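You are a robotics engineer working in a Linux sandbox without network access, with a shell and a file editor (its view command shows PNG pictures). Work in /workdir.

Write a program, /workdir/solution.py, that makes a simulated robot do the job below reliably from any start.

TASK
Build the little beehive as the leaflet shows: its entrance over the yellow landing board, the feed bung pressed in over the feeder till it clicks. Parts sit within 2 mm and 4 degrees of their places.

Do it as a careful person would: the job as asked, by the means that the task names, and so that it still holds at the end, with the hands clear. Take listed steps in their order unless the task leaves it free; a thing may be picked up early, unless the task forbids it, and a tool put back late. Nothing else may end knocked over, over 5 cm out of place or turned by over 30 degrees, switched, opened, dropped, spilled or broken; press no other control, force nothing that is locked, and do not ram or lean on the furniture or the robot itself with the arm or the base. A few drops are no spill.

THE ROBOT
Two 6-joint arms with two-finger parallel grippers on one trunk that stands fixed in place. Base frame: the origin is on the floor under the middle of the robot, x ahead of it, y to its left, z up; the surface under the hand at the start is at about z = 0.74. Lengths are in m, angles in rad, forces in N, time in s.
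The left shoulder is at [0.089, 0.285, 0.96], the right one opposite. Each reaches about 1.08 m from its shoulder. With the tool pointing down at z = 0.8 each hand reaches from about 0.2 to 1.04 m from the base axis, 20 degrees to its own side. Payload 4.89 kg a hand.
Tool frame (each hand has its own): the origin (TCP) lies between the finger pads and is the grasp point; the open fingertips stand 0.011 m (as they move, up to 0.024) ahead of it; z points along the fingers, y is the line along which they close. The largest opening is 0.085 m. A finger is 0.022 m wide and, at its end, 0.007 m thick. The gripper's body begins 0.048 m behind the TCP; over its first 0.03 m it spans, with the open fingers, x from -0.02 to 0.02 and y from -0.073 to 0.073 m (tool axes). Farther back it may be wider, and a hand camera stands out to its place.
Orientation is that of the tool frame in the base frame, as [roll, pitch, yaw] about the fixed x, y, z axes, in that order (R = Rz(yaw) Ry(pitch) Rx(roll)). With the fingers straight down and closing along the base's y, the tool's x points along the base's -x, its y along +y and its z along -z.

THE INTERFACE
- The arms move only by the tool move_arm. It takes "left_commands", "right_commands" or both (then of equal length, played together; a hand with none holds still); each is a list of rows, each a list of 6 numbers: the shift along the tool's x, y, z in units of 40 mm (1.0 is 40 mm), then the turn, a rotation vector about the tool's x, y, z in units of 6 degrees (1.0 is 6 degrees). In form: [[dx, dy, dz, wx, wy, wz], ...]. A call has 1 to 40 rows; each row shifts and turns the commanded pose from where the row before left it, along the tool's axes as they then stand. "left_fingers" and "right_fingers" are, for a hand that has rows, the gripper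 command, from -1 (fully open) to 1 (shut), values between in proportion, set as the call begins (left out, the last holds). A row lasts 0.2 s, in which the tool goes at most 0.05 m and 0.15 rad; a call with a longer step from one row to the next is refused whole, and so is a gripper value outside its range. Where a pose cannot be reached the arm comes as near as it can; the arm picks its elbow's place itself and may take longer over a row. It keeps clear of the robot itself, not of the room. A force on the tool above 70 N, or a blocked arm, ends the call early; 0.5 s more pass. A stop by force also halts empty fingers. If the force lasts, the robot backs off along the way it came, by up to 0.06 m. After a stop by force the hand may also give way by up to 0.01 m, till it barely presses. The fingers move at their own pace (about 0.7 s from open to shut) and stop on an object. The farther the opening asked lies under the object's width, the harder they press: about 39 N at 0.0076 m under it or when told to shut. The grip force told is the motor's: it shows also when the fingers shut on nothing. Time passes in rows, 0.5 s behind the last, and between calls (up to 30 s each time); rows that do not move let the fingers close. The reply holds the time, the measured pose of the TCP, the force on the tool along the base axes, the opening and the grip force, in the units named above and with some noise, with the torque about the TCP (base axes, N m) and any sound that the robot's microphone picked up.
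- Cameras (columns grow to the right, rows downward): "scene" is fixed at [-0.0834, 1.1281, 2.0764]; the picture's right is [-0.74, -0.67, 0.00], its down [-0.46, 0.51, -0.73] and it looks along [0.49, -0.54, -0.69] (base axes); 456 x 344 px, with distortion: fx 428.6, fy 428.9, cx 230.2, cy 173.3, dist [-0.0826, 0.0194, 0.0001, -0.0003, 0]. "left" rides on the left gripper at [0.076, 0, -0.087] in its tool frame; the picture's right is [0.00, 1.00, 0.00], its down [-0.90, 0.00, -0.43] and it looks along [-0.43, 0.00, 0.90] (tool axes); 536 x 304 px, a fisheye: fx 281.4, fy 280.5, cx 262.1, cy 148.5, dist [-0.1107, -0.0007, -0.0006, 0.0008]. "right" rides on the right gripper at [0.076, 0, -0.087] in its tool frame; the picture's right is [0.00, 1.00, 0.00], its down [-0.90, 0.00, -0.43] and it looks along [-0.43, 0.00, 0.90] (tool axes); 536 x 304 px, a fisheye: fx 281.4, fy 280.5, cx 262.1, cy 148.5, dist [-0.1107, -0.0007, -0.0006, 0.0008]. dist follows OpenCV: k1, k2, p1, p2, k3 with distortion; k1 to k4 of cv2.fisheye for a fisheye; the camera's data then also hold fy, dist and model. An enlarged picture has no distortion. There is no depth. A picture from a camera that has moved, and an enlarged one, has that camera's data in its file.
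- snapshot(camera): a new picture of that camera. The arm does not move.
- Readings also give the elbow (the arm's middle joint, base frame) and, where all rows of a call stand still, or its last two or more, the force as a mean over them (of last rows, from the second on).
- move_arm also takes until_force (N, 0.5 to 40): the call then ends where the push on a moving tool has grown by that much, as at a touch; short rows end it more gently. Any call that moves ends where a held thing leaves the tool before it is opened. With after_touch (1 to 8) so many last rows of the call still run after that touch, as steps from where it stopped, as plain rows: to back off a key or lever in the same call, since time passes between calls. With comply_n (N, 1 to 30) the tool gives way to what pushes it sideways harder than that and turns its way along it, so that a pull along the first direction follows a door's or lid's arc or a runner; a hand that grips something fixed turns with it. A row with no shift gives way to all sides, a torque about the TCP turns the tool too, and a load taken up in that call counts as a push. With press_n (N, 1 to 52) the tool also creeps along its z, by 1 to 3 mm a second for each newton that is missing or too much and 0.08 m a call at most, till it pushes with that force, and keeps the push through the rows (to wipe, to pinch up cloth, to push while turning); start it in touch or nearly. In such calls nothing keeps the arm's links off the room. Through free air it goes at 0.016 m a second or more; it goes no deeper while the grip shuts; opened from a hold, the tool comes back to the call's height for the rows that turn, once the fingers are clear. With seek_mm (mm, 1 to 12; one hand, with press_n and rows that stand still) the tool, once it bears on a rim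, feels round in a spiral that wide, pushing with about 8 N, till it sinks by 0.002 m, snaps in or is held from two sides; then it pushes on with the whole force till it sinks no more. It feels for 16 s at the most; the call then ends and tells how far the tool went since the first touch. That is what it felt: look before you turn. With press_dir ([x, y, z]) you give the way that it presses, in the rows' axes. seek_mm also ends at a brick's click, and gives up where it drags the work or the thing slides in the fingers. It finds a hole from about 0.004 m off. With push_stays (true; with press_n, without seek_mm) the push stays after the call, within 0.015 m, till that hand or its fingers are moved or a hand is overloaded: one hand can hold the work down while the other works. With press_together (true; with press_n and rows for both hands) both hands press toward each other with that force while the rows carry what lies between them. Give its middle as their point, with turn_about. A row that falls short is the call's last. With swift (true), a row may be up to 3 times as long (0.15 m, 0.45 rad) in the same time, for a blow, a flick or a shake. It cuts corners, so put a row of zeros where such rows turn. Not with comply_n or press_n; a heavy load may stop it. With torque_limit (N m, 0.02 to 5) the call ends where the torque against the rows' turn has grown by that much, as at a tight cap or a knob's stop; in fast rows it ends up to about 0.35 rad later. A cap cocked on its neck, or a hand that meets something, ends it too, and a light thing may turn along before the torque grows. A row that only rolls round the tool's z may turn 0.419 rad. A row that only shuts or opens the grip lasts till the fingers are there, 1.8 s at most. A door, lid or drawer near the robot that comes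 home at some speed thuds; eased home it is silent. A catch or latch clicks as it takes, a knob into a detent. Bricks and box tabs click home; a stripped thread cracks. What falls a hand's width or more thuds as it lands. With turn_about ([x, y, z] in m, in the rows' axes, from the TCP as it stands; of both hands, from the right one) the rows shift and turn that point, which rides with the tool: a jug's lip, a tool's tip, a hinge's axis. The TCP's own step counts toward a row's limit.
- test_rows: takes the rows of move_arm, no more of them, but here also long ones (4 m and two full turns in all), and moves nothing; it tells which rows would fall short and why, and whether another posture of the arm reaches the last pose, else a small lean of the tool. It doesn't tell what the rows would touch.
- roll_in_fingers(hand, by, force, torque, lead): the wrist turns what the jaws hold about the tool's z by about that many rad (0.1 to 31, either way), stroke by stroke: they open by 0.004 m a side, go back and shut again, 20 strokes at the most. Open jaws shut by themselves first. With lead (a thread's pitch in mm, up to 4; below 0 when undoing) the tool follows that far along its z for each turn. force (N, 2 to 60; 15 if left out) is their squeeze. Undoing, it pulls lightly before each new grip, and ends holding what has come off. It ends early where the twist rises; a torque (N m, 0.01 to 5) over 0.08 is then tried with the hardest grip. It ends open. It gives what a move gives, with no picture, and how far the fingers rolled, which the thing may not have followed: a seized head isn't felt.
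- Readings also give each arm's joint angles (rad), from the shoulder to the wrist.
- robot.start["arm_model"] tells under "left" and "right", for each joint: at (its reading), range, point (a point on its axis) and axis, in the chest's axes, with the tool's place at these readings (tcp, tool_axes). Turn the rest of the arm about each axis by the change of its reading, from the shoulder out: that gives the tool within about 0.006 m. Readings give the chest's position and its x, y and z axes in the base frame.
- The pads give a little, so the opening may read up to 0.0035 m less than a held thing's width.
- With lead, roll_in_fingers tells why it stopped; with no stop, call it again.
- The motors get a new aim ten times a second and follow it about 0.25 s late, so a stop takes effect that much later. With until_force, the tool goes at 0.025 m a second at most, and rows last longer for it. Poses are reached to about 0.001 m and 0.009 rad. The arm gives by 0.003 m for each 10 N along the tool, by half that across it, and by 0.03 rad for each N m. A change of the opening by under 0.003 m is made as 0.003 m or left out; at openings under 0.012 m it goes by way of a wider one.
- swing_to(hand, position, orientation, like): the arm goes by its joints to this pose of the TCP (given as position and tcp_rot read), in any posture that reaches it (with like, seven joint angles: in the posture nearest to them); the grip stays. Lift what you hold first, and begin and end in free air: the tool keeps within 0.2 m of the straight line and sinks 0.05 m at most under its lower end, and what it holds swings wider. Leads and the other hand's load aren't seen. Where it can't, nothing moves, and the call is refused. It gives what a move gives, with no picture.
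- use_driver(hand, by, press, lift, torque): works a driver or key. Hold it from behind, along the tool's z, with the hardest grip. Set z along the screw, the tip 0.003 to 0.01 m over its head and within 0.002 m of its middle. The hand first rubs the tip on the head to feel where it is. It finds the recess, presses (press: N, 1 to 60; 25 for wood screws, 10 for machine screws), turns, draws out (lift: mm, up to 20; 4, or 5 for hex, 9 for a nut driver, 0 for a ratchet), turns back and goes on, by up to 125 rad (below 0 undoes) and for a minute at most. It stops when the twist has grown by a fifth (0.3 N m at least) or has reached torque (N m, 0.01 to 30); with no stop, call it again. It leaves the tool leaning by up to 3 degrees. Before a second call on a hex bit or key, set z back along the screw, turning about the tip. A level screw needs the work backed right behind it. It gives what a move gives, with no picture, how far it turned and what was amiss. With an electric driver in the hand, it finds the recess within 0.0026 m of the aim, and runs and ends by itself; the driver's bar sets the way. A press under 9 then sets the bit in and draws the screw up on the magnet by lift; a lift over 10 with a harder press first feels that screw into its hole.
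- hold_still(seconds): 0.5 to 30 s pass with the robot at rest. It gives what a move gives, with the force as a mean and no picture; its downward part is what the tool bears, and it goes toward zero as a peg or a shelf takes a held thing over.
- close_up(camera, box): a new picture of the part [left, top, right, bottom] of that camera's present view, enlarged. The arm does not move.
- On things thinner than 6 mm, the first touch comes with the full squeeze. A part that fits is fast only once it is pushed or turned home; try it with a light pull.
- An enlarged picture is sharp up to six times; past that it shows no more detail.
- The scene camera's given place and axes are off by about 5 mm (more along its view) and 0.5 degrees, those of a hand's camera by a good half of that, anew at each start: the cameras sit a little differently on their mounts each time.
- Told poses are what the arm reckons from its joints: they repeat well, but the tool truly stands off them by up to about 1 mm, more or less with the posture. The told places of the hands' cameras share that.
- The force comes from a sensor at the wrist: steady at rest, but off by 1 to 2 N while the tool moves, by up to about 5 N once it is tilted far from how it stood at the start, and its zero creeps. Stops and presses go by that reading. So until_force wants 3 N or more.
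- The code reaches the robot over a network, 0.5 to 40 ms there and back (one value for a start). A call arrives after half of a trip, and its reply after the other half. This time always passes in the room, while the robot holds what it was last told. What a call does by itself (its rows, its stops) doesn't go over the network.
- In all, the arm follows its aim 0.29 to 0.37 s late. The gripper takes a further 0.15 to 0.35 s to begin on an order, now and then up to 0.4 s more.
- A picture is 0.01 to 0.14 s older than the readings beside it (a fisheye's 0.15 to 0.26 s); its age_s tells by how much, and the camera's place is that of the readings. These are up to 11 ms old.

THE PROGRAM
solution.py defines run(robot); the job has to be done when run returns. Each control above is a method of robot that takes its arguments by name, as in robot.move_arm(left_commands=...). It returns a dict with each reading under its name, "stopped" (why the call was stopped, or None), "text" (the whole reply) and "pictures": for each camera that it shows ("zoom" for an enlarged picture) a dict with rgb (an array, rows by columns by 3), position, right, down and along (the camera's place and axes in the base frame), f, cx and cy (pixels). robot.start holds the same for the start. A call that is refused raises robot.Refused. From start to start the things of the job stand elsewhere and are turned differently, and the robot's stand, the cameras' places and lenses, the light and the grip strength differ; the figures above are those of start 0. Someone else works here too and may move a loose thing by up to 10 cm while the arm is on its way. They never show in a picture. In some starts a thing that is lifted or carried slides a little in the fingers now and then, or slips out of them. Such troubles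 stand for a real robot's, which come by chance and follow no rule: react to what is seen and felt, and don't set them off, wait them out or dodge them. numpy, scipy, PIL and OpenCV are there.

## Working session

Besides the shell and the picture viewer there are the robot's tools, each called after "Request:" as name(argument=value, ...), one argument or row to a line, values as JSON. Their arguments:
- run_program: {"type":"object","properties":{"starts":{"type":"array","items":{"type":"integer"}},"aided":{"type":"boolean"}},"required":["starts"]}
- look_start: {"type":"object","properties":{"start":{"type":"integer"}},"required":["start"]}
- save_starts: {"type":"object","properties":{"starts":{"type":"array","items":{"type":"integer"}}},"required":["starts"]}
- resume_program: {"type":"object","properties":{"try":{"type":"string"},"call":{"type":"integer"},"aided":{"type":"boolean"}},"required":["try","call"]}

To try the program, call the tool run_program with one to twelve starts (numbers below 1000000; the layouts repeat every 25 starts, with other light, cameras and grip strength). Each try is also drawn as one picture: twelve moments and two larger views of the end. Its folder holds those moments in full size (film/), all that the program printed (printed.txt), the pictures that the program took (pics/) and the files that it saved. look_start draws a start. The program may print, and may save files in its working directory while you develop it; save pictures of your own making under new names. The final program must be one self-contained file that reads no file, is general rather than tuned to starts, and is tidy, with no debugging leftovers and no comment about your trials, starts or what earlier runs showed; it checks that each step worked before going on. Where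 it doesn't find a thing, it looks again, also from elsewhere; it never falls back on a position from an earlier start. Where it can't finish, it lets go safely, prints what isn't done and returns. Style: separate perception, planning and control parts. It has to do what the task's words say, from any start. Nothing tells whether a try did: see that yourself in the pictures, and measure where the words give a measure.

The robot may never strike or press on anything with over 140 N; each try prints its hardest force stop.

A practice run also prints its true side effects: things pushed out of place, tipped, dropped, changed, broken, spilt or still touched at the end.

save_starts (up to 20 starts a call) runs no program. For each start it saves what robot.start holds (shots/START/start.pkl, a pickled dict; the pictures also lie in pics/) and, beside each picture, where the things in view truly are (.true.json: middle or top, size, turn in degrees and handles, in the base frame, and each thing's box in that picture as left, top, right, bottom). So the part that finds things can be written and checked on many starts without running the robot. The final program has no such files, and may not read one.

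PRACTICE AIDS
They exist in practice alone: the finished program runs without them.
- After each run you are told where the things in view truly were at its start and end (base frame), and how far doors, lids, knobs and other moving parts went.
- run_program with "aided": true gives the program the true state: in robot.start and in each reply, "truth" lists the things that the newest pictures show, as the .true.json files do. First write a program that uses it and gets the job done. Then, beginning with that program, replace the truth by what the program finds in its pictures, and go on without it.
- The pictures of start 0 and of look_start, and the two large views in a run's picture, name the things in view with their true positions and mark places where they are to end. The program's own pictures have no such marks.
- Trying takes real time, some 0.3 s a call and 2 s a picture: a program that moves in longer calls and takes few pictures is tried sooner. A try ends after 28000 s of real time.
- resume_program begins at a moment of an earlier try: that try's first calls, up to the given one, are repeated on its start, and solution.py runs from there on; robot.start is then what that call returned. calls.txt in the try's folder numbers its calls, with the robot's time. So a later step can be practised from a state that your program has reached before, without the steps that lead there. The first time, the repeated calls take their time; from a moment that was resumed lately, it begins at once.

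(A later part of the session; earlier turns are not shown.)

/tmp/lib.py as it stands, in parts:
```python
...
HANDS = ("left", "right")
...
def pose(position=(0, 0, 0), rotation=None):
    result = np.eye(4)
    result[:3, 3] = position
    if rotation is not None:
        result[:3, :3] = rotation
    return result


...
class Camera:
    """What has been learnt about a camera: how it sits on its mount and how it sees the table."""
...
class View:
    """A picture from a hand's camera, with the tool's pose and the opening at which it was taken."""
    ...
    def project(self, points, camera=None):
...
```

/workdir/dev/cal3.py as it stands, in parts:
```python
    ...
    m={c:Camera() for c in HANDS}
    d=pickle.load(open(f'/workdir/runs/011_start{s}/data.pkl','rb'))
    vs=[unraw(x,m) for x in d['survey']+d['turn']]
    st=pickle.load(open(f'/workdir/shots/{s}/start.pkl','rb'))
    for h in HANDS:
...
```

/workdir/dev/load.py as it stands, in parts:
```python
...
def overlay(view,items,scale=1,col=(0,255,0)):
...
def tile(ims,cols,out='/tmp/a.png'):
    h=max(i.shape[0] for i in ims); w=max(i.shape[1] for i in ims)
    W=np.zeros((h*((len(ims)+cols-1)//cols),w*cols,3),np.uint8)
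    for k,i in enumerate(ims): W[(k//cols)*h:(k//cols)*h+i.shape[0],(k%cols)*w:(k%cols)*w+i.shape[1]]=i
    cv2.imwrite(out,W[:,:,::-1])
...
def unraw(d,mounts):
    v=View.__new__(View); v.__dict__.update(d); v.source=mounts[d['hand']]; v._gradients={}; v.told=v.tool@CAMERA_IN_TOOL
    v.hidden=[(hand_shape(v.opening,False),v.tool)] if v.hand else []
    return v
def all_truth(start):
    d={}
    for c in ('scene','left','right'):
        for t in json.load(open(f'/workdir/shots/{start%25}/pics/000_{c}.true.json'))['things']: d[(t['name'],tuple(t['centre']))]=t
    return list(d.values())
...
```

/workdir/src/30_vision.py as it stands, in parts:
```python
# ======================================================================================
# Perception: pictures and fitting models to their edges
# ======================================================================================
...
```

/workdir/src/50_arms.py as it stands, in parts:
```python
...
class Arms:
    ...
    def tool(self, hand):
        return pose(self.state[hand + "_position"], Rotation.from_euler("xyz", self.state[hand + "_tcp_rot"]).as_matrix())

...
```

View /tmp/a.png

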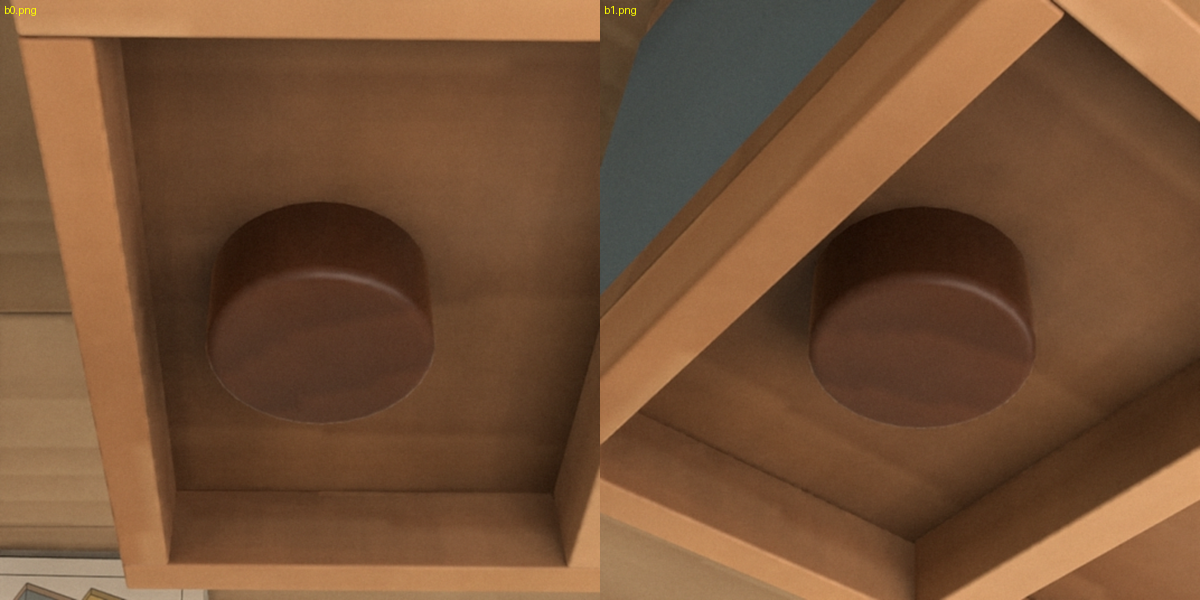

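```bash
cd /workdir/dev; python3 - <<'EOF'
from load import *
ims=[]
for s in range(25):
    tr=all_truth(s); lo=min(tr,key=lambda t:t['centre'][1]); hi=max(tr,key=lambda t:t['centre'][1])
    print(s,lo['name'],lo['centre'][:2],hi['name'],hi['centre'][:2],end=' | ')
for s in (1,2,5,8,11,13,16,20,23):
    ims.append(cv2.imread(f'/workdir/shots/{s}/pics/000_scene.png')[:,:,::-1])
tile(ims,3)
EOF
```

```text
0 feed bung [0.722, -0.414] entrance slide [0.696, 0.568] | 1 feed bung [0.684, -0.425] entrance slide [0.747, 0.551] | 2 feed bung [0.71, -0.534] entrance slide [0.766, 0.421] | 3 feed bung [0.769, -0.504] wax frame [0.737, 0.338] | 4 bung block [0.695, -0.325] entrance slide [0.702, 0.533] | 5 cell plug [0.715, -0.579] entrance slide [0.975, 0.337] | 6 cell plug [0.759, -0.49] entrance slide [0.773, 0.468] | 7 feed bung [0.789, -0.463] entrance slide [0.783, 0.457] | 8 feed bung [0.713, -0.5] entrance slide [0.693, 0.442] | 9 feed bung [0.709, -0.462] entrance slide [0.757, 0.537] | 10 cell plug [0.784, -0.396] entrance slide [0.774, 0.578] | 11 bung block [0.695, -0.375] entrance slide [0.797, 0.462] | 12 bung block [0.745, -0.375] entrance slide [0.803, 0.512] | 13 feed bung [0.741, -0.509] entrance slide [0.8, 0.478] | 14 cell plug [0.717, -0.464] entrance slide [0.9, 0.447] | 15 cell plug [0.713, -0.536] entrance slide [0.792, 0.365] | 16 cell plug [0.73, -0.541] entrance slide [0.678, 0.387] | 17 feed bung [0.611, -0.521] entrance slide [0.675, 0.372] | 18 feed bung [0.792, -0.51] entrance slide [0.685, 0.39] | 19 feed bung [0.723, -0.566] entrance slide [0.875, 0.399] | 20 feed bung [0.769, -0.502] entrance slide [0.74, 0.412] | 21 feed bung [0.725, -0.304] entrance slide [0.657, 0.604] | 22 feed bung [0.868, -0.529] entrance slide [0.676, 0.387] | 23 cell plug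 [0.824, -0.391] entrance slide [0.713, 0.583] | 24 cell plug [0.827, -0.549] entrance slide [0.727, 0.429] | 
```

View /tmp/a.png

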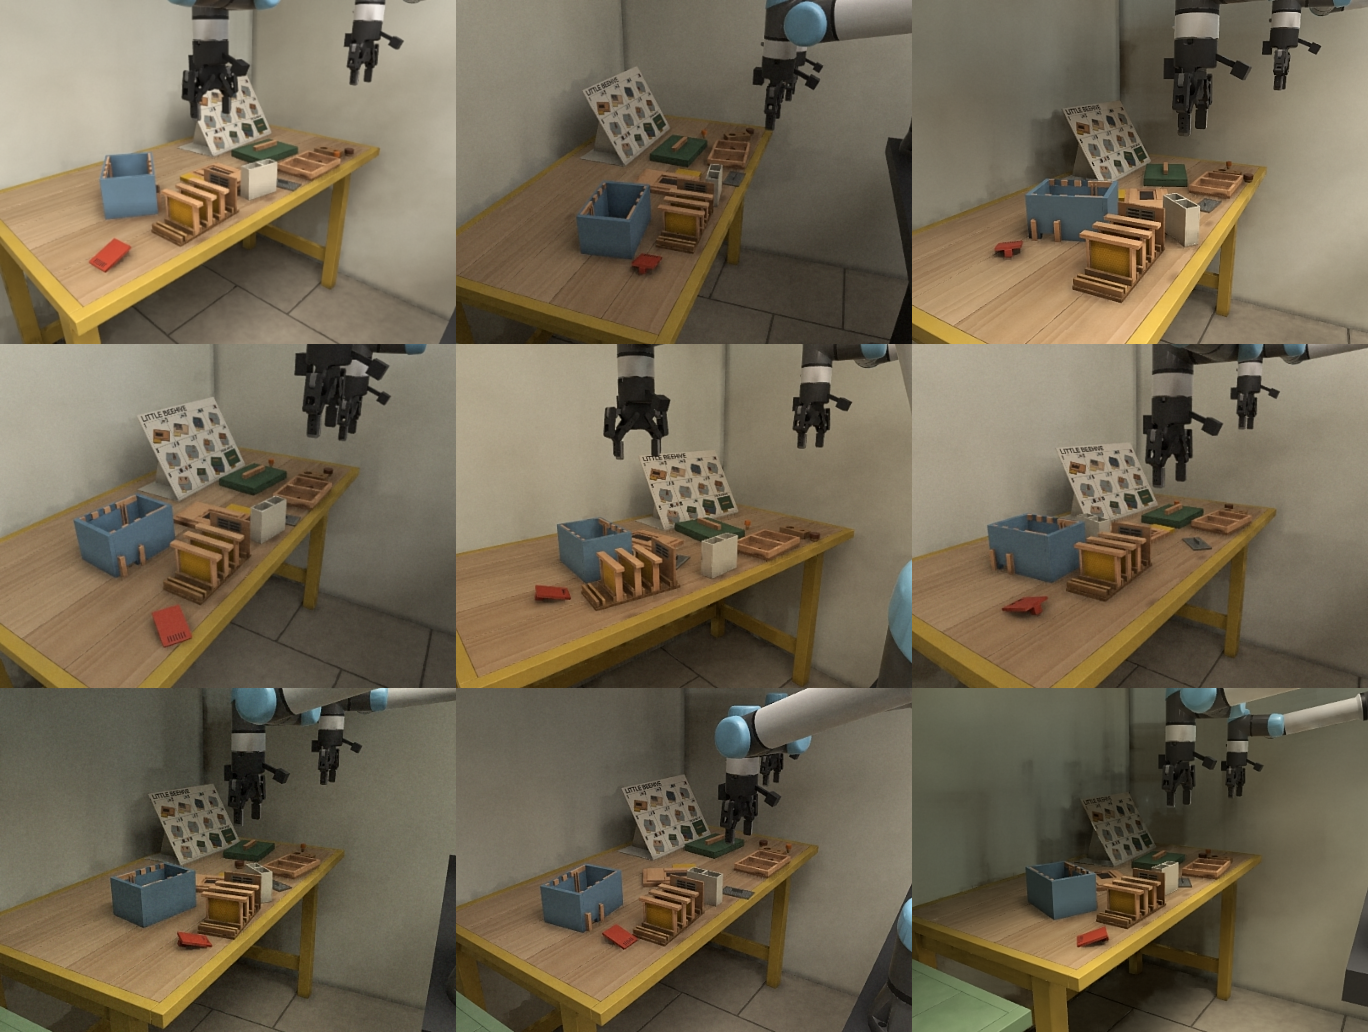

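```bash
cd /workdir/dev; python3 - <<'EOF'
from load import *
ims=[]
for s in (5,19,17):
    m={c:Camera() for c in HANDS}
    d=pickle.load(open(f'/workdir/runs/011_start{s}/data.pkl','rb'))
    v=[unraw(x,m) for x in d['survey']][3]
    im=overlay(v,[],1.5)
    for z,xs,col in ((0,(0.0,0.5),(0,255,255)),(0.74,(0.62,0.85),(0,255,0))):
        for y in np.arange(-1.0,-0.55,0.1):
            p=(v.project(np.array([[x,y,z] for x in np.linspace(*xs,10)]))*1.5).astype(np.int32); cv2.polylines(im,[p],False,col,1); cv2.putText(im,'%.1f'%y,tuple(p[0]),0,0.4,col,1)
    ims.append(im)
st=pickle.load(open('/workdir/shots/0/start.pkl','rb'))
for s in (0,):
    st=pickle.load(open(f'/workdir/shots/{s}/start.pkl','rb')); h='right'
    v=View(st['pictures'][h],Camera(),h,pose(st[h+'_position'],Rotation.from_euler('xyz',st[h+'_tcp_rot']).as_matrix()),0.085)
    im=overlay(v,[],1.5)
    for z,xs,col in ((0,(0.0,0.5),(0,255,255)),(0.74,(0.62,0.85),(0,255,0))):
        for y in np.arange(-1.0,-0.45,0.1):
            p=(v.project(np.array([[x,y,z] for x in np.linspace(*xs,10)]))*1.5).astype(np.int32); cv2.polylines(im,[p],False,col,1); cv2.putText(im,'%.1f'%y,tuple(p[0]),0,0.4,col,1)
    ims.append(im)
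tile([i[:,:500] for i in ims],2)
EOF
```

```text
(no output)
```

View /tmp/a.png

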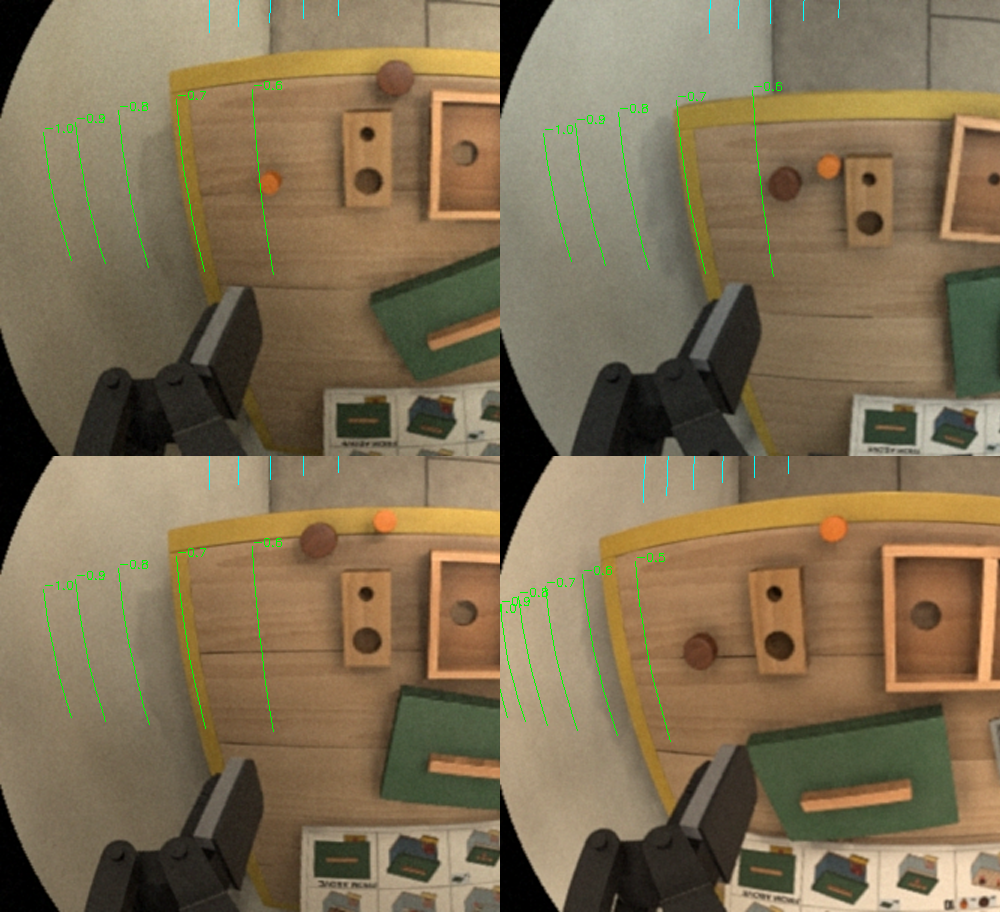

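```bash
cd /workdir; cat build.sh; wc -l src/*; cat src/10_geometry.py src/20_shape.py src/21_parts.py src/22_catalogue.py
```

```text
#!/bin/bash
cd /workdir
if [ "$1" = final ]; then cat src/*.py | grep -v '#DEBUG' > solution.py; else cat src/*.py dev/debug.py > solution.py; fi
python3 -c "import ast;ast.parse(open('/workdir/solution.py').read())"
  123 src/10_geometry.py
  144 src/20_shape.py
   63 src/21_parts.py
  126 src/22_catalogue.py
  323 src/30_vision.py
  130 src/31_search.py
  153 src/32_scene.py
   60 src/40_kinematics.py
  246 src/41_planner.py
  100 src/50_arms.py
  258 src/51_skills.py
  104 src/60_job.py
 1830 total
"""Builds the little beehive of the leaflet with two arms.

The file has five parts: geometry, models of the parts, perception, planning and control.
Poses are 4x4 matrices in the base frame. The hive's frame has x along its long side towards the
feeder, y from the entrance to the back and z up.
"""
import copy
import dataclasses
import functools
import itertools

import cv2
import numpy as np
from scipy.spatial.transform import Rotation

# ======================================================================================
# Geometry
# ======================================================================================

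MM = 0.001
DEG = np.pi / 180
UP = np.array([0.0, 0.0, 1.0])
TOOL_DOWN = np.diag([-1.0, 1.0, -1.0])
TABLE_Z = 0.74
HANDS = ("left", "right")


def unit(v):
    return np.asarray(v, float) / np.linalg.norm(v)


def wrap(angle, period=2 * np.pi):
    return (angle + period / 2) % period - period / 2


def rot(vector):
    return cv2.Rodrigues(np.asarray(vector, float))[0]


def rot_x(angle):
    return rot([angle, 0, 0])


def rot_y(angle):
    return rot([0, angle, 0])


def rot_z(angle):
    return rot([0, 0, angle])


def rot_vector(matrix):
    return Rotation.from_matrix(matrix).as_rotvec()


def pose(position=(0, 0, 0), rotation=None):
    result = np.eye(4)
    result[:3, 3] = position
    if rotation is not None:
        result[:3, :3] = rotation
    return result


def flat_pose(x, y, yaw, z=TABLE_Z):
    return pose([x, y, z], rot_z(yaw))


def inverse(t):
    return pose(-t[:3, :3].T @ t[:3, 3], t[:3, :3].T)


def apply(t, points):
    return np.asarray(points, float) @ t[:3, :3].T + t[:3, 3]


def shifted(t, shift):
    """The pose moved along the base axes."""
    return pose(t[:3, 3] + shift, t[:3, :3])


def nudged(t, change, pivot=None):
    """The pose shifted by change[:3] and turned by change[3:] about the pivot, in outer axes."""
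    pivot = t[:3, 3] if pivot is None else pivot
    turn = rot(change[3:])
    return pose(pivot + turn @ (t[:3, 3] - pivot) + change[:3], turn @ t[:3, :3])


def yaw_of(t):
    return np.arctan2(t[1, 0], t[0, 0])


def tilt_of(t):
    return np.arccos(np.clip(t[2, 2], -1, 1))


def turn_between(a, b):
    return np.linalg.norm(rot_vector(a[:3, :3].T @ b[:3, :3]))


def distance(a, b):
    return np.linalg.norm(a[:3, 3] - b[:3, 3])


def blend(a, b, share):
    turn = rot_vector(a[:3, :3].T @ b[:3, :3])
    return pose(a[:3, 3] + share * (b[:3, 3] - a[:3, 3]), a[:3, :3] @ rot(share * turn))


def box_corners(low, high):
    return np.array(list(itertools.product(*zip(low, high))))


def rays_hit_boxes(starts, ends, low, high):
    """Which of the segments from starts to ends pass through any of the boxes."""
    way = np.broadcast_to(ends, starts.shape) - starts
    way = np.where(np.abs(way) < 1e-9, 1e-9, way)
    enter, leave = 0.0, 1.0
    for k in range(3):
        a, b = ((side[:, k, None] - starts[:, k]) / way[:, k] for side in (low, high))
        enter, leave = np.maximum(enter, np.minimum(a, b)), np.minimum(leave, np.maximum(a, b))
    return (enter < leave).any(0)


# ======================================================================================
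# Models of the parts
# ======================================================================================


class Shape:
    """A part made of boxes (x0, x1, y0, y1, z0, z1, material) and upright cylinders
    (x, y, radius, z0, z1, material), with round holes (x, y, radius, z0, z1). All in mm."""

    def __init__(self, boxes=(), cylinders=(), holes=(), spacing=3.0):
        self.boxes = list(boxes)
        self.cylinders = [(np.array(c[:5]) * MM, c[5]) for c in cylinders]
        self.holes = [np.array(h) * MM for h in holes]
        self.box_low = np.array([b[0:6:2] for b in boxes], float).reshape(-1, 3) * MM
        self.box_high = np.array([b[1:6:2] for b in boxes], float).reshape(-1, 3) * MM
        self.box_material = [b[6] for b in boxes]
        lows, highs = list(self.box_low), list(self.box_high)
        for (x, y, r, z0, z1), _ in self.cylinders:
            for a, b in ((0.96, 0.25), (0.25, 0.96), (0.82, 0.55), (0.55, 0.82)):
                lows.append([x - a * r, y - b * r, z0])
                highs.append([x + a * r, y + b * r, z1])
        self.low, self.high = np.array(lows), np.array(highs)
        self.corners = box_corners(self.low.min(0), self.high.max(0))
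        self.centre = self.corners.mean(0)
        self.radius = np.linalg.norm(self.corners[0] - self.centre)
        self.spacing = spacing * MM

    def material_at(self, points):
        """The material at each point, '' in the air. Later boxes lie over earlier ones."""
        result = np.full(len(points), "", dtype="U8")
        for low, high, material in zip(self.box_low, self.box_high, self.box_material):
            result[((points > low) & (points < high)).all(1)] = material
        for (x, y, r, z0, z1), material in self.cylinders + [(h, "") for h in self.holes]:
            within = np.hypot(points[:, 0] - x, points[:, 1] - y) < r
            result[within & (points[:, 2] > z0) & (points[:, 2] < z1)] = material
        return result

    def edges(self):
        """Points and tangents along the creases and the borders between colours."""
        points, tangents, firsts, seconds = [], [], [], []
        axes, spacing = np.eye(3), self.spacing
        for (low, high), k in itertools.product(zip(self.box_low, self.box_high), range(3)):
            i, j = (k + 1) % 3, (k + 2) % 3
            count = int((high[k] - low[k]) / spacing)
            along = low[k] + (np.arange(count) + 0.5) * (high[k] - low[k]) / max(count, 1)
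            for a, b, t in itertools.product((low[i], high[i]), (low[j], high[j]), along):
                points.append(a * axes[i] + b * axes[j] + t * axes[k])
                tangents.append(axes[k]), firsts.append(axes[i]), seconds.append(axes[j])
        for x, y, r, z0, z1 in [c for c, _ in self.cylinders] + self.holes:
            angles = np.linspace(0, 2 * np.pi, max(16, int(4 * np.pi * r / spacing)), endpoint=False)
            for z, angle in itertools.product((z0, z1), angles):
                out = np.array([np.cos(angle), np.sin(angle), 0])
                points.append(np.array([x, y, z]) + r * out)
                tangents.append(np.cross(UP, out)), firsts.append(out), seconds.append(UP)
        points, tangents, firsts, seconds = map(np.array, (points, tangents, firsts, seconds))
        around = np.array([self.material_at(points + 0.05 * MM * (a * firsts + b * seconds))
                           for a, b in ((1, 1), (1, -1), (-1, -1), (-1, 1))])
        solid = around != ""
        flush = (solid.sum(0) == 2) & (solid[0] != solid[2])
        one_colour = ((around == np.sort(around, axis=0)[-1]) | ~solid).all(0)
        keep = np.flatnonzero(solid.any(0) & ~solid.all(0) & ~(flush & one_colour))
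        grain = np.where(np.abs(tangents[keep]) > 0.999, 0.8 * spacing, 0.3 * MM)
        keys = np.c_[np.round(points[keep] / grain), np.round(tangents[keep])]
        keep = keep[np.sort(np.unique(keys, axis=0, return_index=True)[1])]
        return points[keep], tangents[keep]

    def skin(self):
        """Points spread over the faces, with their normals and materials."""
        points, normals = [], []
        for (low, high), k, sign in itertools.product(zip(self.box_low, self.box_high), range(3), (-1, 1)):
            counts = np.maximum(1, ((high - low) / (2.5 * self.spacing)).astype(int))
            ticks = [low[i] + (np.arange(counts[i]) + 0.5) * (high[i] - low[i]) / counts[i] for i in range(3)]
            ticks[k] = [high[k] if sign > 0 else low[k]]
            points += itertools.product(*ticks)
            normals += [sign * np.eye(3)[k]] * (len(points) - len(normals))
        for ((x, y, r, z0, z1), _), angle in itertools.product(self.cylinders, np.arange(12) * np.pi / 6):
            out = np.array([np.cos(angle), np.sin(angle), 0])
            for share, z, normal in ((0.6, z1, UP), (0.6, z0, -UP), (1.0, (z0 + z1) / 2, out)):
                points.append(np.array([x, y, z]) + share * r * out)
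                normals.append(normal)
        points, normals = np.array(points), np.array(normals)
        materials = self.material_at(points - 0.05 * MM * normals)
        keep = (materials != "") & (self.material_at(points + 0.05 * MM * normals) == "")
        return points[keep], normals[keep], materials[keep]

    def patches(self, eye):
        """Points on the faces that are seen from the eye, and their materials."""
        points, normals, materials = self.skin
        sight = eye - points
        seen = (sight * normals).sum(1) > 0.3 * np.linalg.norm(sight, axis=1)
        seen[seen] = ~self.hides(points[seen], eye, -0.15 * MM)
        return points[seen], materials[seen]

    def outline(self, eye):
        """Edge points and their tangents that are seen from the eye, all in the part's frame."""
        points, tangents = [self.edges[0]], [self.edges[1]]
        for (x, y, r, z0, z1), _ in self.cylinders:
            away = np.hypot(eye[0] - x, eye[1] - y)
            if away > 1.5 * r:
                heights = np.arange(z0 + 1.5 * MM, z1 - MM, 1.5 * MM)
                for side in (-1, 1):
                    angle = np.arctan2(eye[1] - y, eye[0] - x) + side * np.arccos(r / away)
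                    rim = np.array([x + r * np.cos(angle), y + r * np.sin(angle), 0])
                    points.append(rim + np.outer(heights, UP))
                    tangents.append(np.tile(UP, (len(heights), 1)))
        points, tangents = np.vstack(points), np.vstack(tangents)
        seen = ~self.hides(points, eye, -0.15 * MM)
        return points[seen], tangents[seen]

    def hides(self, points, eye, margin=0.0):
        return rays_hit_boxes(points, eye, self.low - margin, self.high + margin)


def gap(a, place_a, b, place_b, enough=0.05):
    """About how far two shapes are apart, below 0 where they overlap. Only exact up to `enough`."""
    relative = inverse(place_a) @ place_b
    corners = apply(relative, b.corners)
    apart = np.maximum(corners.min(0) - a.high, a.low - corners.max(0)).max(1)
    near = apart < enough
    if not near.any():
        return apart.min()
    turn = relative[:3, :3]
    axes = np.vstack([np.eye(3), turn.T, np.cross(np.eye(3)[:, None], turn.T).reshape(9, 3)])
    lengths = np.linalg.norm(axes, axis=1)
    axes = (axes[lengths > 1e-3] / lengths[lengths > 1e-3, None]).T
    middle_a, middle_b = (a.low + a.high)[near] / 2 @ axes, apply(relative, (b.low + b.high) / 2) @ axes
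    half_a, half_b = (a.high - a.low)[near] / 2 @ np.abs(axes), (b.high - b.low) / 2 @ np.abs(turn.T @ axes)
    return (np.abs(middle_a[:, None] - middle_b) - half_a[:, None] - half_b).max(2).min()


def height_over_table(shape, place):
    """How far the shape's lowest point is over the table."""
    upward = place[2, :3]
    return np.minimum(shape.low * upward, shape.high * upward).sum(1).min() + place[2, 3] - TABLE_Z


def mirrored(boxes, axis):
    """The boxes together with their mirror images along the axis."""
    images = [b[:2 * axis] + (-b[2 * axis + 1], -b[2 * axis]) + b[2 * axis + 2:] for b in boxes]
    return list(boxes) + images


FLOOR = Shape([(-97, 97, -67, 67, 0, 14, "wood"), (-91.5, -7.5, -105, -67, 0, 14, "yellow"),
               (-70, 18, -22, 22, 13, 14, "black"), (-84, -77, -54, 54, 14, 20, "wood"),
               (25.5, 84, -54, 54, 14, 20, "wood")] + mirrored([(-77, 25.5, 29.2, 54, 14, 20, "wood")], 1))
MESH = Shape([(-50, 50, -28, 28, 0, 4, "steel"), (-44, 44, -22, 22, 3, 4, "grid"), (-19, 19, -3, 3, 4, 18, "steel")])
BODY = Shape(mirrored([(85, 97, -67, 67, 0, 110, "blue")], 0)
             + mirrored([(-85, 85, 61.5, 67, 95, 110, "blue"), (-85, 85, 55, 67, 16, 95, "blue"),
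                         (-85, -71.5, 55, 61.5, 95, 110, "wood"), (-52.5, -35.5, 55, 61.5, 95, 110, "wood"),
                         (-16.5, 0.5, 55, 61.5, 95, 110, "wood"), (19.5, 85, 55, 61.5, 95, 110, "wood"),
                         (30.4, 34.2, 51, 55, 7, 104, "wood"), (41.8, 45.6, 51, 55, 7, 104, "wood")], 1)
             + [(-85, 85, 55, 67, 0, 16, "blue"), (-85, -67.5, -67, -55, 0, 16, "blue"),
                (-31.5, 85, -67, -55, 0, 16, "blue"),
                (-83.6, -77.3, -74, -67, 0, 51, "wood"), (-21.7, -15.4, -74, -67, 0, 51, "wood"),
                (-83.6, -71.3, -78, -74, 0, 50, "wood"), (-27.7, -15.4, -78, -74, 0, 50, "wood")])
SLIDE = Shape([(-27, 27, -3, 3, 0, 74, "red"), (-8.7, 8.7, -20, -3, 56, 74, "red")]
              + [(x - 0.9, x + 0.9, -3, 3, 4, 16, "slot") for x in np.linspace(-15, 15, 7)], spacing=2)
DIVISION = Shape([(-3, 3, -54, 54, 0, 97, "wood"), (-3, 3, -34, 34, 62, 90, "zinc")]
                 + mirrored([(-3, 3, 3, 29, z - 2.1, z + 2.1, "black") for z in (68, 76, 84)], 1), spacing=1.5)
FEEDER = Shape(mirrored([(16, 19, -52, 52, 3, 96, "white")], 0) + mirrored([(-16, 16, 49, 52, 3, 96, "white")], 1)
               + [(-16, 16, -3, 3, 76, 96, "white"), (-17.5, 17.5, -50.5, 50.5, 0, 3, "white")])
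FRAME = Shape([(-9, 9, -60.5, 60.5, 73, 81, "wood"), (-1, 1, -42, 42, 6, 73, "wax"), (-7.5, 7.5, -42, 42, 0, 6, "wood")]
              + mirrored([(-7.5, 7.5, 42, 48, 0, 73, "wood")], 1))
CROWN = Shape([(-97, 97, -67, 67, 4, 10, "wood"), (-84, 84, -54, 54, 0, 4, "wood"), (0, 12, -58, 58, 10, 30, "wood")]
              + mirrored([(88, 97, -58, 58, 10, 30, "wood")], 0) + mirrored([(-97, 97, 58, 67, 10, 30, "wood")], 1),
              holes=[(-44, 0, 7.2, -1, 10), (60.2, 0, 14.3, -1, 10)])
BUNG = Shape(cylinders=[(0, 0, 14, 0, 11, "wood"), (0, 0, 17.8, 11, 26.7, "brown")], spacing=2)
PLUG = Shape(cylinders=[(0, 0, 4.6, 0, 8, "wax"), (0, 0, 6.8, 8, 17.5, "wood"), (0, 0, 10.8, 17.5, 34.8, "orange")],
             spacing=2)
ROOF = Shape([(-106, 106, -76, 76, 0, 30, "green"), (-60, 60, -7, 7, 30, 48, "wood")])
RACK = Shape([(-107, 107, -48, 48, 0, 8, "wood")]
             + [(x - 3, x + 3, -50, 50, 8, 22, "wood") for x in (-104, -89, -61.5, -38.5, -15.5, 7.5, 30.5, 53.5, 80, 96)])
BLOCK = Shape([(-24, 24, -50, 50, 0, 24, "wood")], cylinders=[(0, 22, 14.6, 23, 24.1, "black"), (0, -28, 7.5, 23, 24.1, "black")])
LEAFLET_FOOT = Shape([(0, 8, -212, 212, 0, 1, "white")])
LEAFLET = Shape([(25 * k, 200 - 25 * k, -212, 212, 0, 68 * (k + 1), "white") for k in range(4)])


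def fingertip_ahead(opening):
    """How far the fingertips stand ahead of the TCP; the fingers swing on links."""
    return np.sqrt(0.0575 ** 2 - (opening / 2 - 0.0055) ** 2) - 0.033


@functools.lru_cache(maxsize=None)
def _hand_shape(opening_mm, with_camera):
    half, tip = opening_mm / 2, fingertip_ahead(opening_mm * MM) / MM
    knuckle = max(half + 32, 64)
    finger = [(-11, 11, half, half + 7.5, tip - 38, tip), (-8, 8, half + 7.5, half + 13.5, tip - 38, tip - 6),
              (-13, 13, half + 1, half + 22, tip - 45, tip - 33), (-14, 14, half, half + 32, tip - 58, tip - 38),
              (-20, 20, half * 0.6, knuckle, -78, tip - 54)]
    trunk = [(-20, 20, -38, 38, -78, -50), (-38, 38, -45, 45, -142, -72), (-45, 45, -45, 45, -190, -142),
             (-60, 60, -60, 60, -305, -190)]
    camera = [(58, 104, -22, 22, -122, -78), (30, 70, -12, 12, -135, -100)] if with_camera else []
    return Shape([box + ("hand",) for box in mirrored(finger, 1) + trunk + camera])


def hand_shape(opening, with_camera=True):
    """The gripper and the wrist in the tool's frame."""
    return _hand_shape(int(round(opening / MM)), with_camera)


OPEN_PADS = Shape(mirrored([(-10.8, 4, 42.9, 43.1, -22, 10.8, "hand"), (10.8, 11, 43.9, 49.4, -26.4, 8, "hand"),
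                            (6.2, 11, 43.9, 49.4, -26.4, -26.2, "hand")], 1), spacing=1)
CAMERA_IN_TOOL = pose([0.076, 0, -0.087], rot_y(-25.5 * DEG) @ rot_z(90 * DEG))


@dataclasses.dataclass(eq=False)
class Grip:
    """A way to hold a part. Only a `balanced` grip can lift it; the others can drag it.
    A `shallow` grip is taken with the fingertips right down on the part."""
    tool: np.ndarray
    width: float
    opening: float
    cost: float
    balanced: bool
    shallow: bool


def pinch(point, closing, width, play=12, tilts=(0, 15, 30, 45), down=(0, 0, -1), cost=0.0, balanced=True,
          shallow=False):
    """Grips that close along `closing` on something `width` mm wide. They come from `down`, or tilted
    from it about the closing line, and their fingertips go as deep as the point (mm)."""
    grips, down = [], np.array(down, float)
    for tilt, side in itertools.product({sign * t * DEG for t in tilts for sign in (1, -1)}, (1, -1)):
        across = side * np.array(closing, float)
        along = rot(tilt * across) @ down
        tip = (np.array(point) - down * (11 * abs(np.sin(tilt)) + 6 * np.cos(tilt)) + 6 * along) * MM
        tool = pose(tip - along * fingertip_ahead(width * MM), np.c_[np.cross(across, along), across, along])
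        effort = cost + 3 * tilt ** 2 + abs(tilt) * (6 if shallow else 1)
        grips.append(Grip(tool, width * MM, min(width + play, 85) * MM, effort, balanced, shallow))
    return grips


def pinch_round(height, width):
    closings = [(np.cos(angle), np.sin(angle), 0) for angle in np.arange(6) * np.pi / 6]
    return [grip for closing in closings for grip in pinch((0, 0, height), closing, width, tilts=(0, 15, 30))]


def lying(shape, rotation=None, lift=0.0):
    """The shape's pose over the table's top when it rests on it, turned like this, with its middle at the origin."""
    place = pose(rotation=rotation)
    middle = apply(place, shape.centre)
    return shifted(place, [-middle[0], -middle[1], lift - height_over_table(shape, shifted(place, TABLE_Z * UP))])


@dataclasses.dataclass(eq=False)
class Kind:
    """A kind of part. `turns` is in how many turns about its z it looks the same; `rests` are the ways it lies."""
    name: str
    shape: Shape
    turns: int = 1
    grips: list = ()
    rests: list = ()
    mass: float = 0.0

    def __post_init__(self):
        self.rests = list(self.rests) or [lying(self.shape)]

    def alike(self, place):
        return [place @ pose(rotation=rot_z(2 * np.pi * k / self.turns)) for k in range(self.turns)]


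X, Y, ROUND = (1, 0, 0), (0, 1, 0), 12
RACK_BED = 8 * MM

HIVE_FLOOR = Kind("floor", FLOOR, mass=0.23, grips=sum(
    [pinch((2, y, 14.6), Y, 24.8, tilts=(0, 10), shallow=True) for y in (-41.6, 41.6)]
    + [pinch((x, y, 14.6), Y, 24.8, balanced=False, shallow=True) for x in (-56, 2) for y in (-41.6, 41.6)]
    + [pinch((x, y, 14.6), X, width, balanced=False, shallow=True) for x, width in ((54.7, 58.5), (-80.5, 7))
       for y in (-10, 10)], []))
MESH_SCREEN = Kind("mesh screen", MESH, 2, pinch((0, 0, 6), Y, 6, tilts=(0, 15, 30)))
HIVE_BODY = Kind("body", BODY, mass=0.45, grips=sum(
    [pinch((0, y, 80), Y, 12, play=20) for y in (-61, 61)]
    + [pinch((x, 0, 80), X, 12, play=20, cost=0.6) for x in (-91, 91)]
    + [pinch((x, y, 85), Y, 12, play=20, balanced=False) for x in (-62, 62) for y in (-61, 61)]
    + [pinch((x, y, 85), X, 12, play=20, balanced=False) for x in (-91, 91) for y in (-30, 30)], []))
ENTRANCE_SLIDE = Kind("entrance slide", SLIDE, grips=sum(
    [pinch((0, y, z), X, 54, play, (0, 15, 30), (0, -1, 0), abs(z - 32) / 20 + (y + 7) / 8 + 2 / play)
     for y in (-7, -3.5) for z in (14, 24, 32, 42) for play in (7, 14)]
    + [pinch((0, y, 58), X, 17.4, tilts=(0, 10, 20), cost=(-16 - y) / 10) for y in (-16, -19)]
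    + [pinch((0, -5, 65), X, 17.4, down=Y, tilts=(0, 25, 50), cost=1)], []),
    rests=[lying(SLIDE, rot_x(tilt * DEG)) for tilt in (73, 50, 95, -90)] + [lying(SLIDE, lift=RACK_BED)])
DIVISION_BOARD = Kind("division board", DIVISION, 2, pinch((0, 0, 80), X, 6, tilts=(0, 15, 30)),
                      [lying(DIVISION, lift=RACK_BED)])
FONDANT_FEEDER = Kind("feeder", FEEDER, 2, pinch((0, 0, 78), Y, 6, 16, tilts=(0, 10)))
WAX_FRAME = Kind("wax frame", FRAME, 2, pinch((0, 0, 73), X, 18, 10, tilts=(0, 15, 30)), [lying(FRAME, lift=RACK_BED)])
CROWN_BOARD = Kind("crown board", CROWN, grips=pinch((6, 0, 12.5), X, 12, 16, tilts=(0, 15, 30)))
FEED_BUNG = Kind("feed bung", BUNG, ROUND, pinch_round(14, 35.6))
CELL_PLUG = Kind("cell plug", PLUG, ROUND, pinch_round(21, 21.6))
HIVE_ROOF = Kind("roof", ROOF, 2, pinch((0, 0, 32), Y, 14, 16)
                 + sum([pinch((x, 0, 32), Y, 14, 16, balanced=False) for x in (-45, 45)], []))
FRAME_RACK, BUNG_BLOCK, LEAFLET_STAND = Kind("rack", RACK), Kind("bung block", BLOCK), Kind("leaflet", LEAFLET)

RACK_SLOTS = [(DIVISION_BOARD, 88), (WAX_FRAME, 42), (WAX_FRAME, -4), (WAX_FRAME, -50)]
FULL_RACK = Shape(RACK.boxes + [(b[0] + x, b[1] + x, b[2], b[3], b[4] + 8, b[5] + 8, b[6])
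                                for kind, x in RACK_SLOTS for b in kind.shape.boxes])


@dataclasses.dataclass
class Step:
    """A step of the leaflet: the part goes to `seat` (mm) in the frame of the part `host`, coming down
    the last `depth` mm within it. It may be let go up to `drop` mm above its seat.
    A part that `covers` its host hides it from the hand's camera."""
    kind: Kind
    host: Kind
    seat: tuple
    depth: float
    drop: float = 0.0
    covers: bool = False
    stand_off: tuple = (0, 0, 0)
    press: float = 0.0

    def goals(self, host):
        return self.kind.alike(host @ pose(np.array(self.seat) * MM))


STEPS = [
    Step(MESH_SCREEN, HIVE_FLOOR, (-25.8, 0, 14), 6),
    Step(HIVE_BODY, HIVE_FLOOR, (0, 0, 14), 6),
    Step(ENTRANCE_SLIDE, HIVE_BODY, (-49.5, -70.5, 0), 51, stand_off=(0, -6, 0)),
    Step(DIVISION_BOARD, HIVE_BODY, (38, 0, 6), 104),
    Step(FONDANT_FEEDER, HIVE_BODY, (65.4, 0, 6), 104),
    Step(WAX_FRAME, HIVE_BODY, (10, 0, 22), 88, 11),
    Step(WAX_FRAME, HIVE_BODY, (-26, 0, 22), 88, 11),
    Step(WAX_FRAME, HIVE_BODY, (-62, 0, 22), 88, 11),
    Step(CROWN_BOARD, HIVE_BODY, (0, 0, 106), 4, covers=True),
    Step(FEED_BUNG, CROWN_BOARD, (60.2, 0, -1), 11, press=0.75),
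    Step(CELL_PLUG, CROWN_BOARD, (-44, 0, -7.5), 17.5, press=0.4),
    Step(HIVE_ROOF, CROWN_BOARD, (0, 0, 8), 22, covers=True),
]
```

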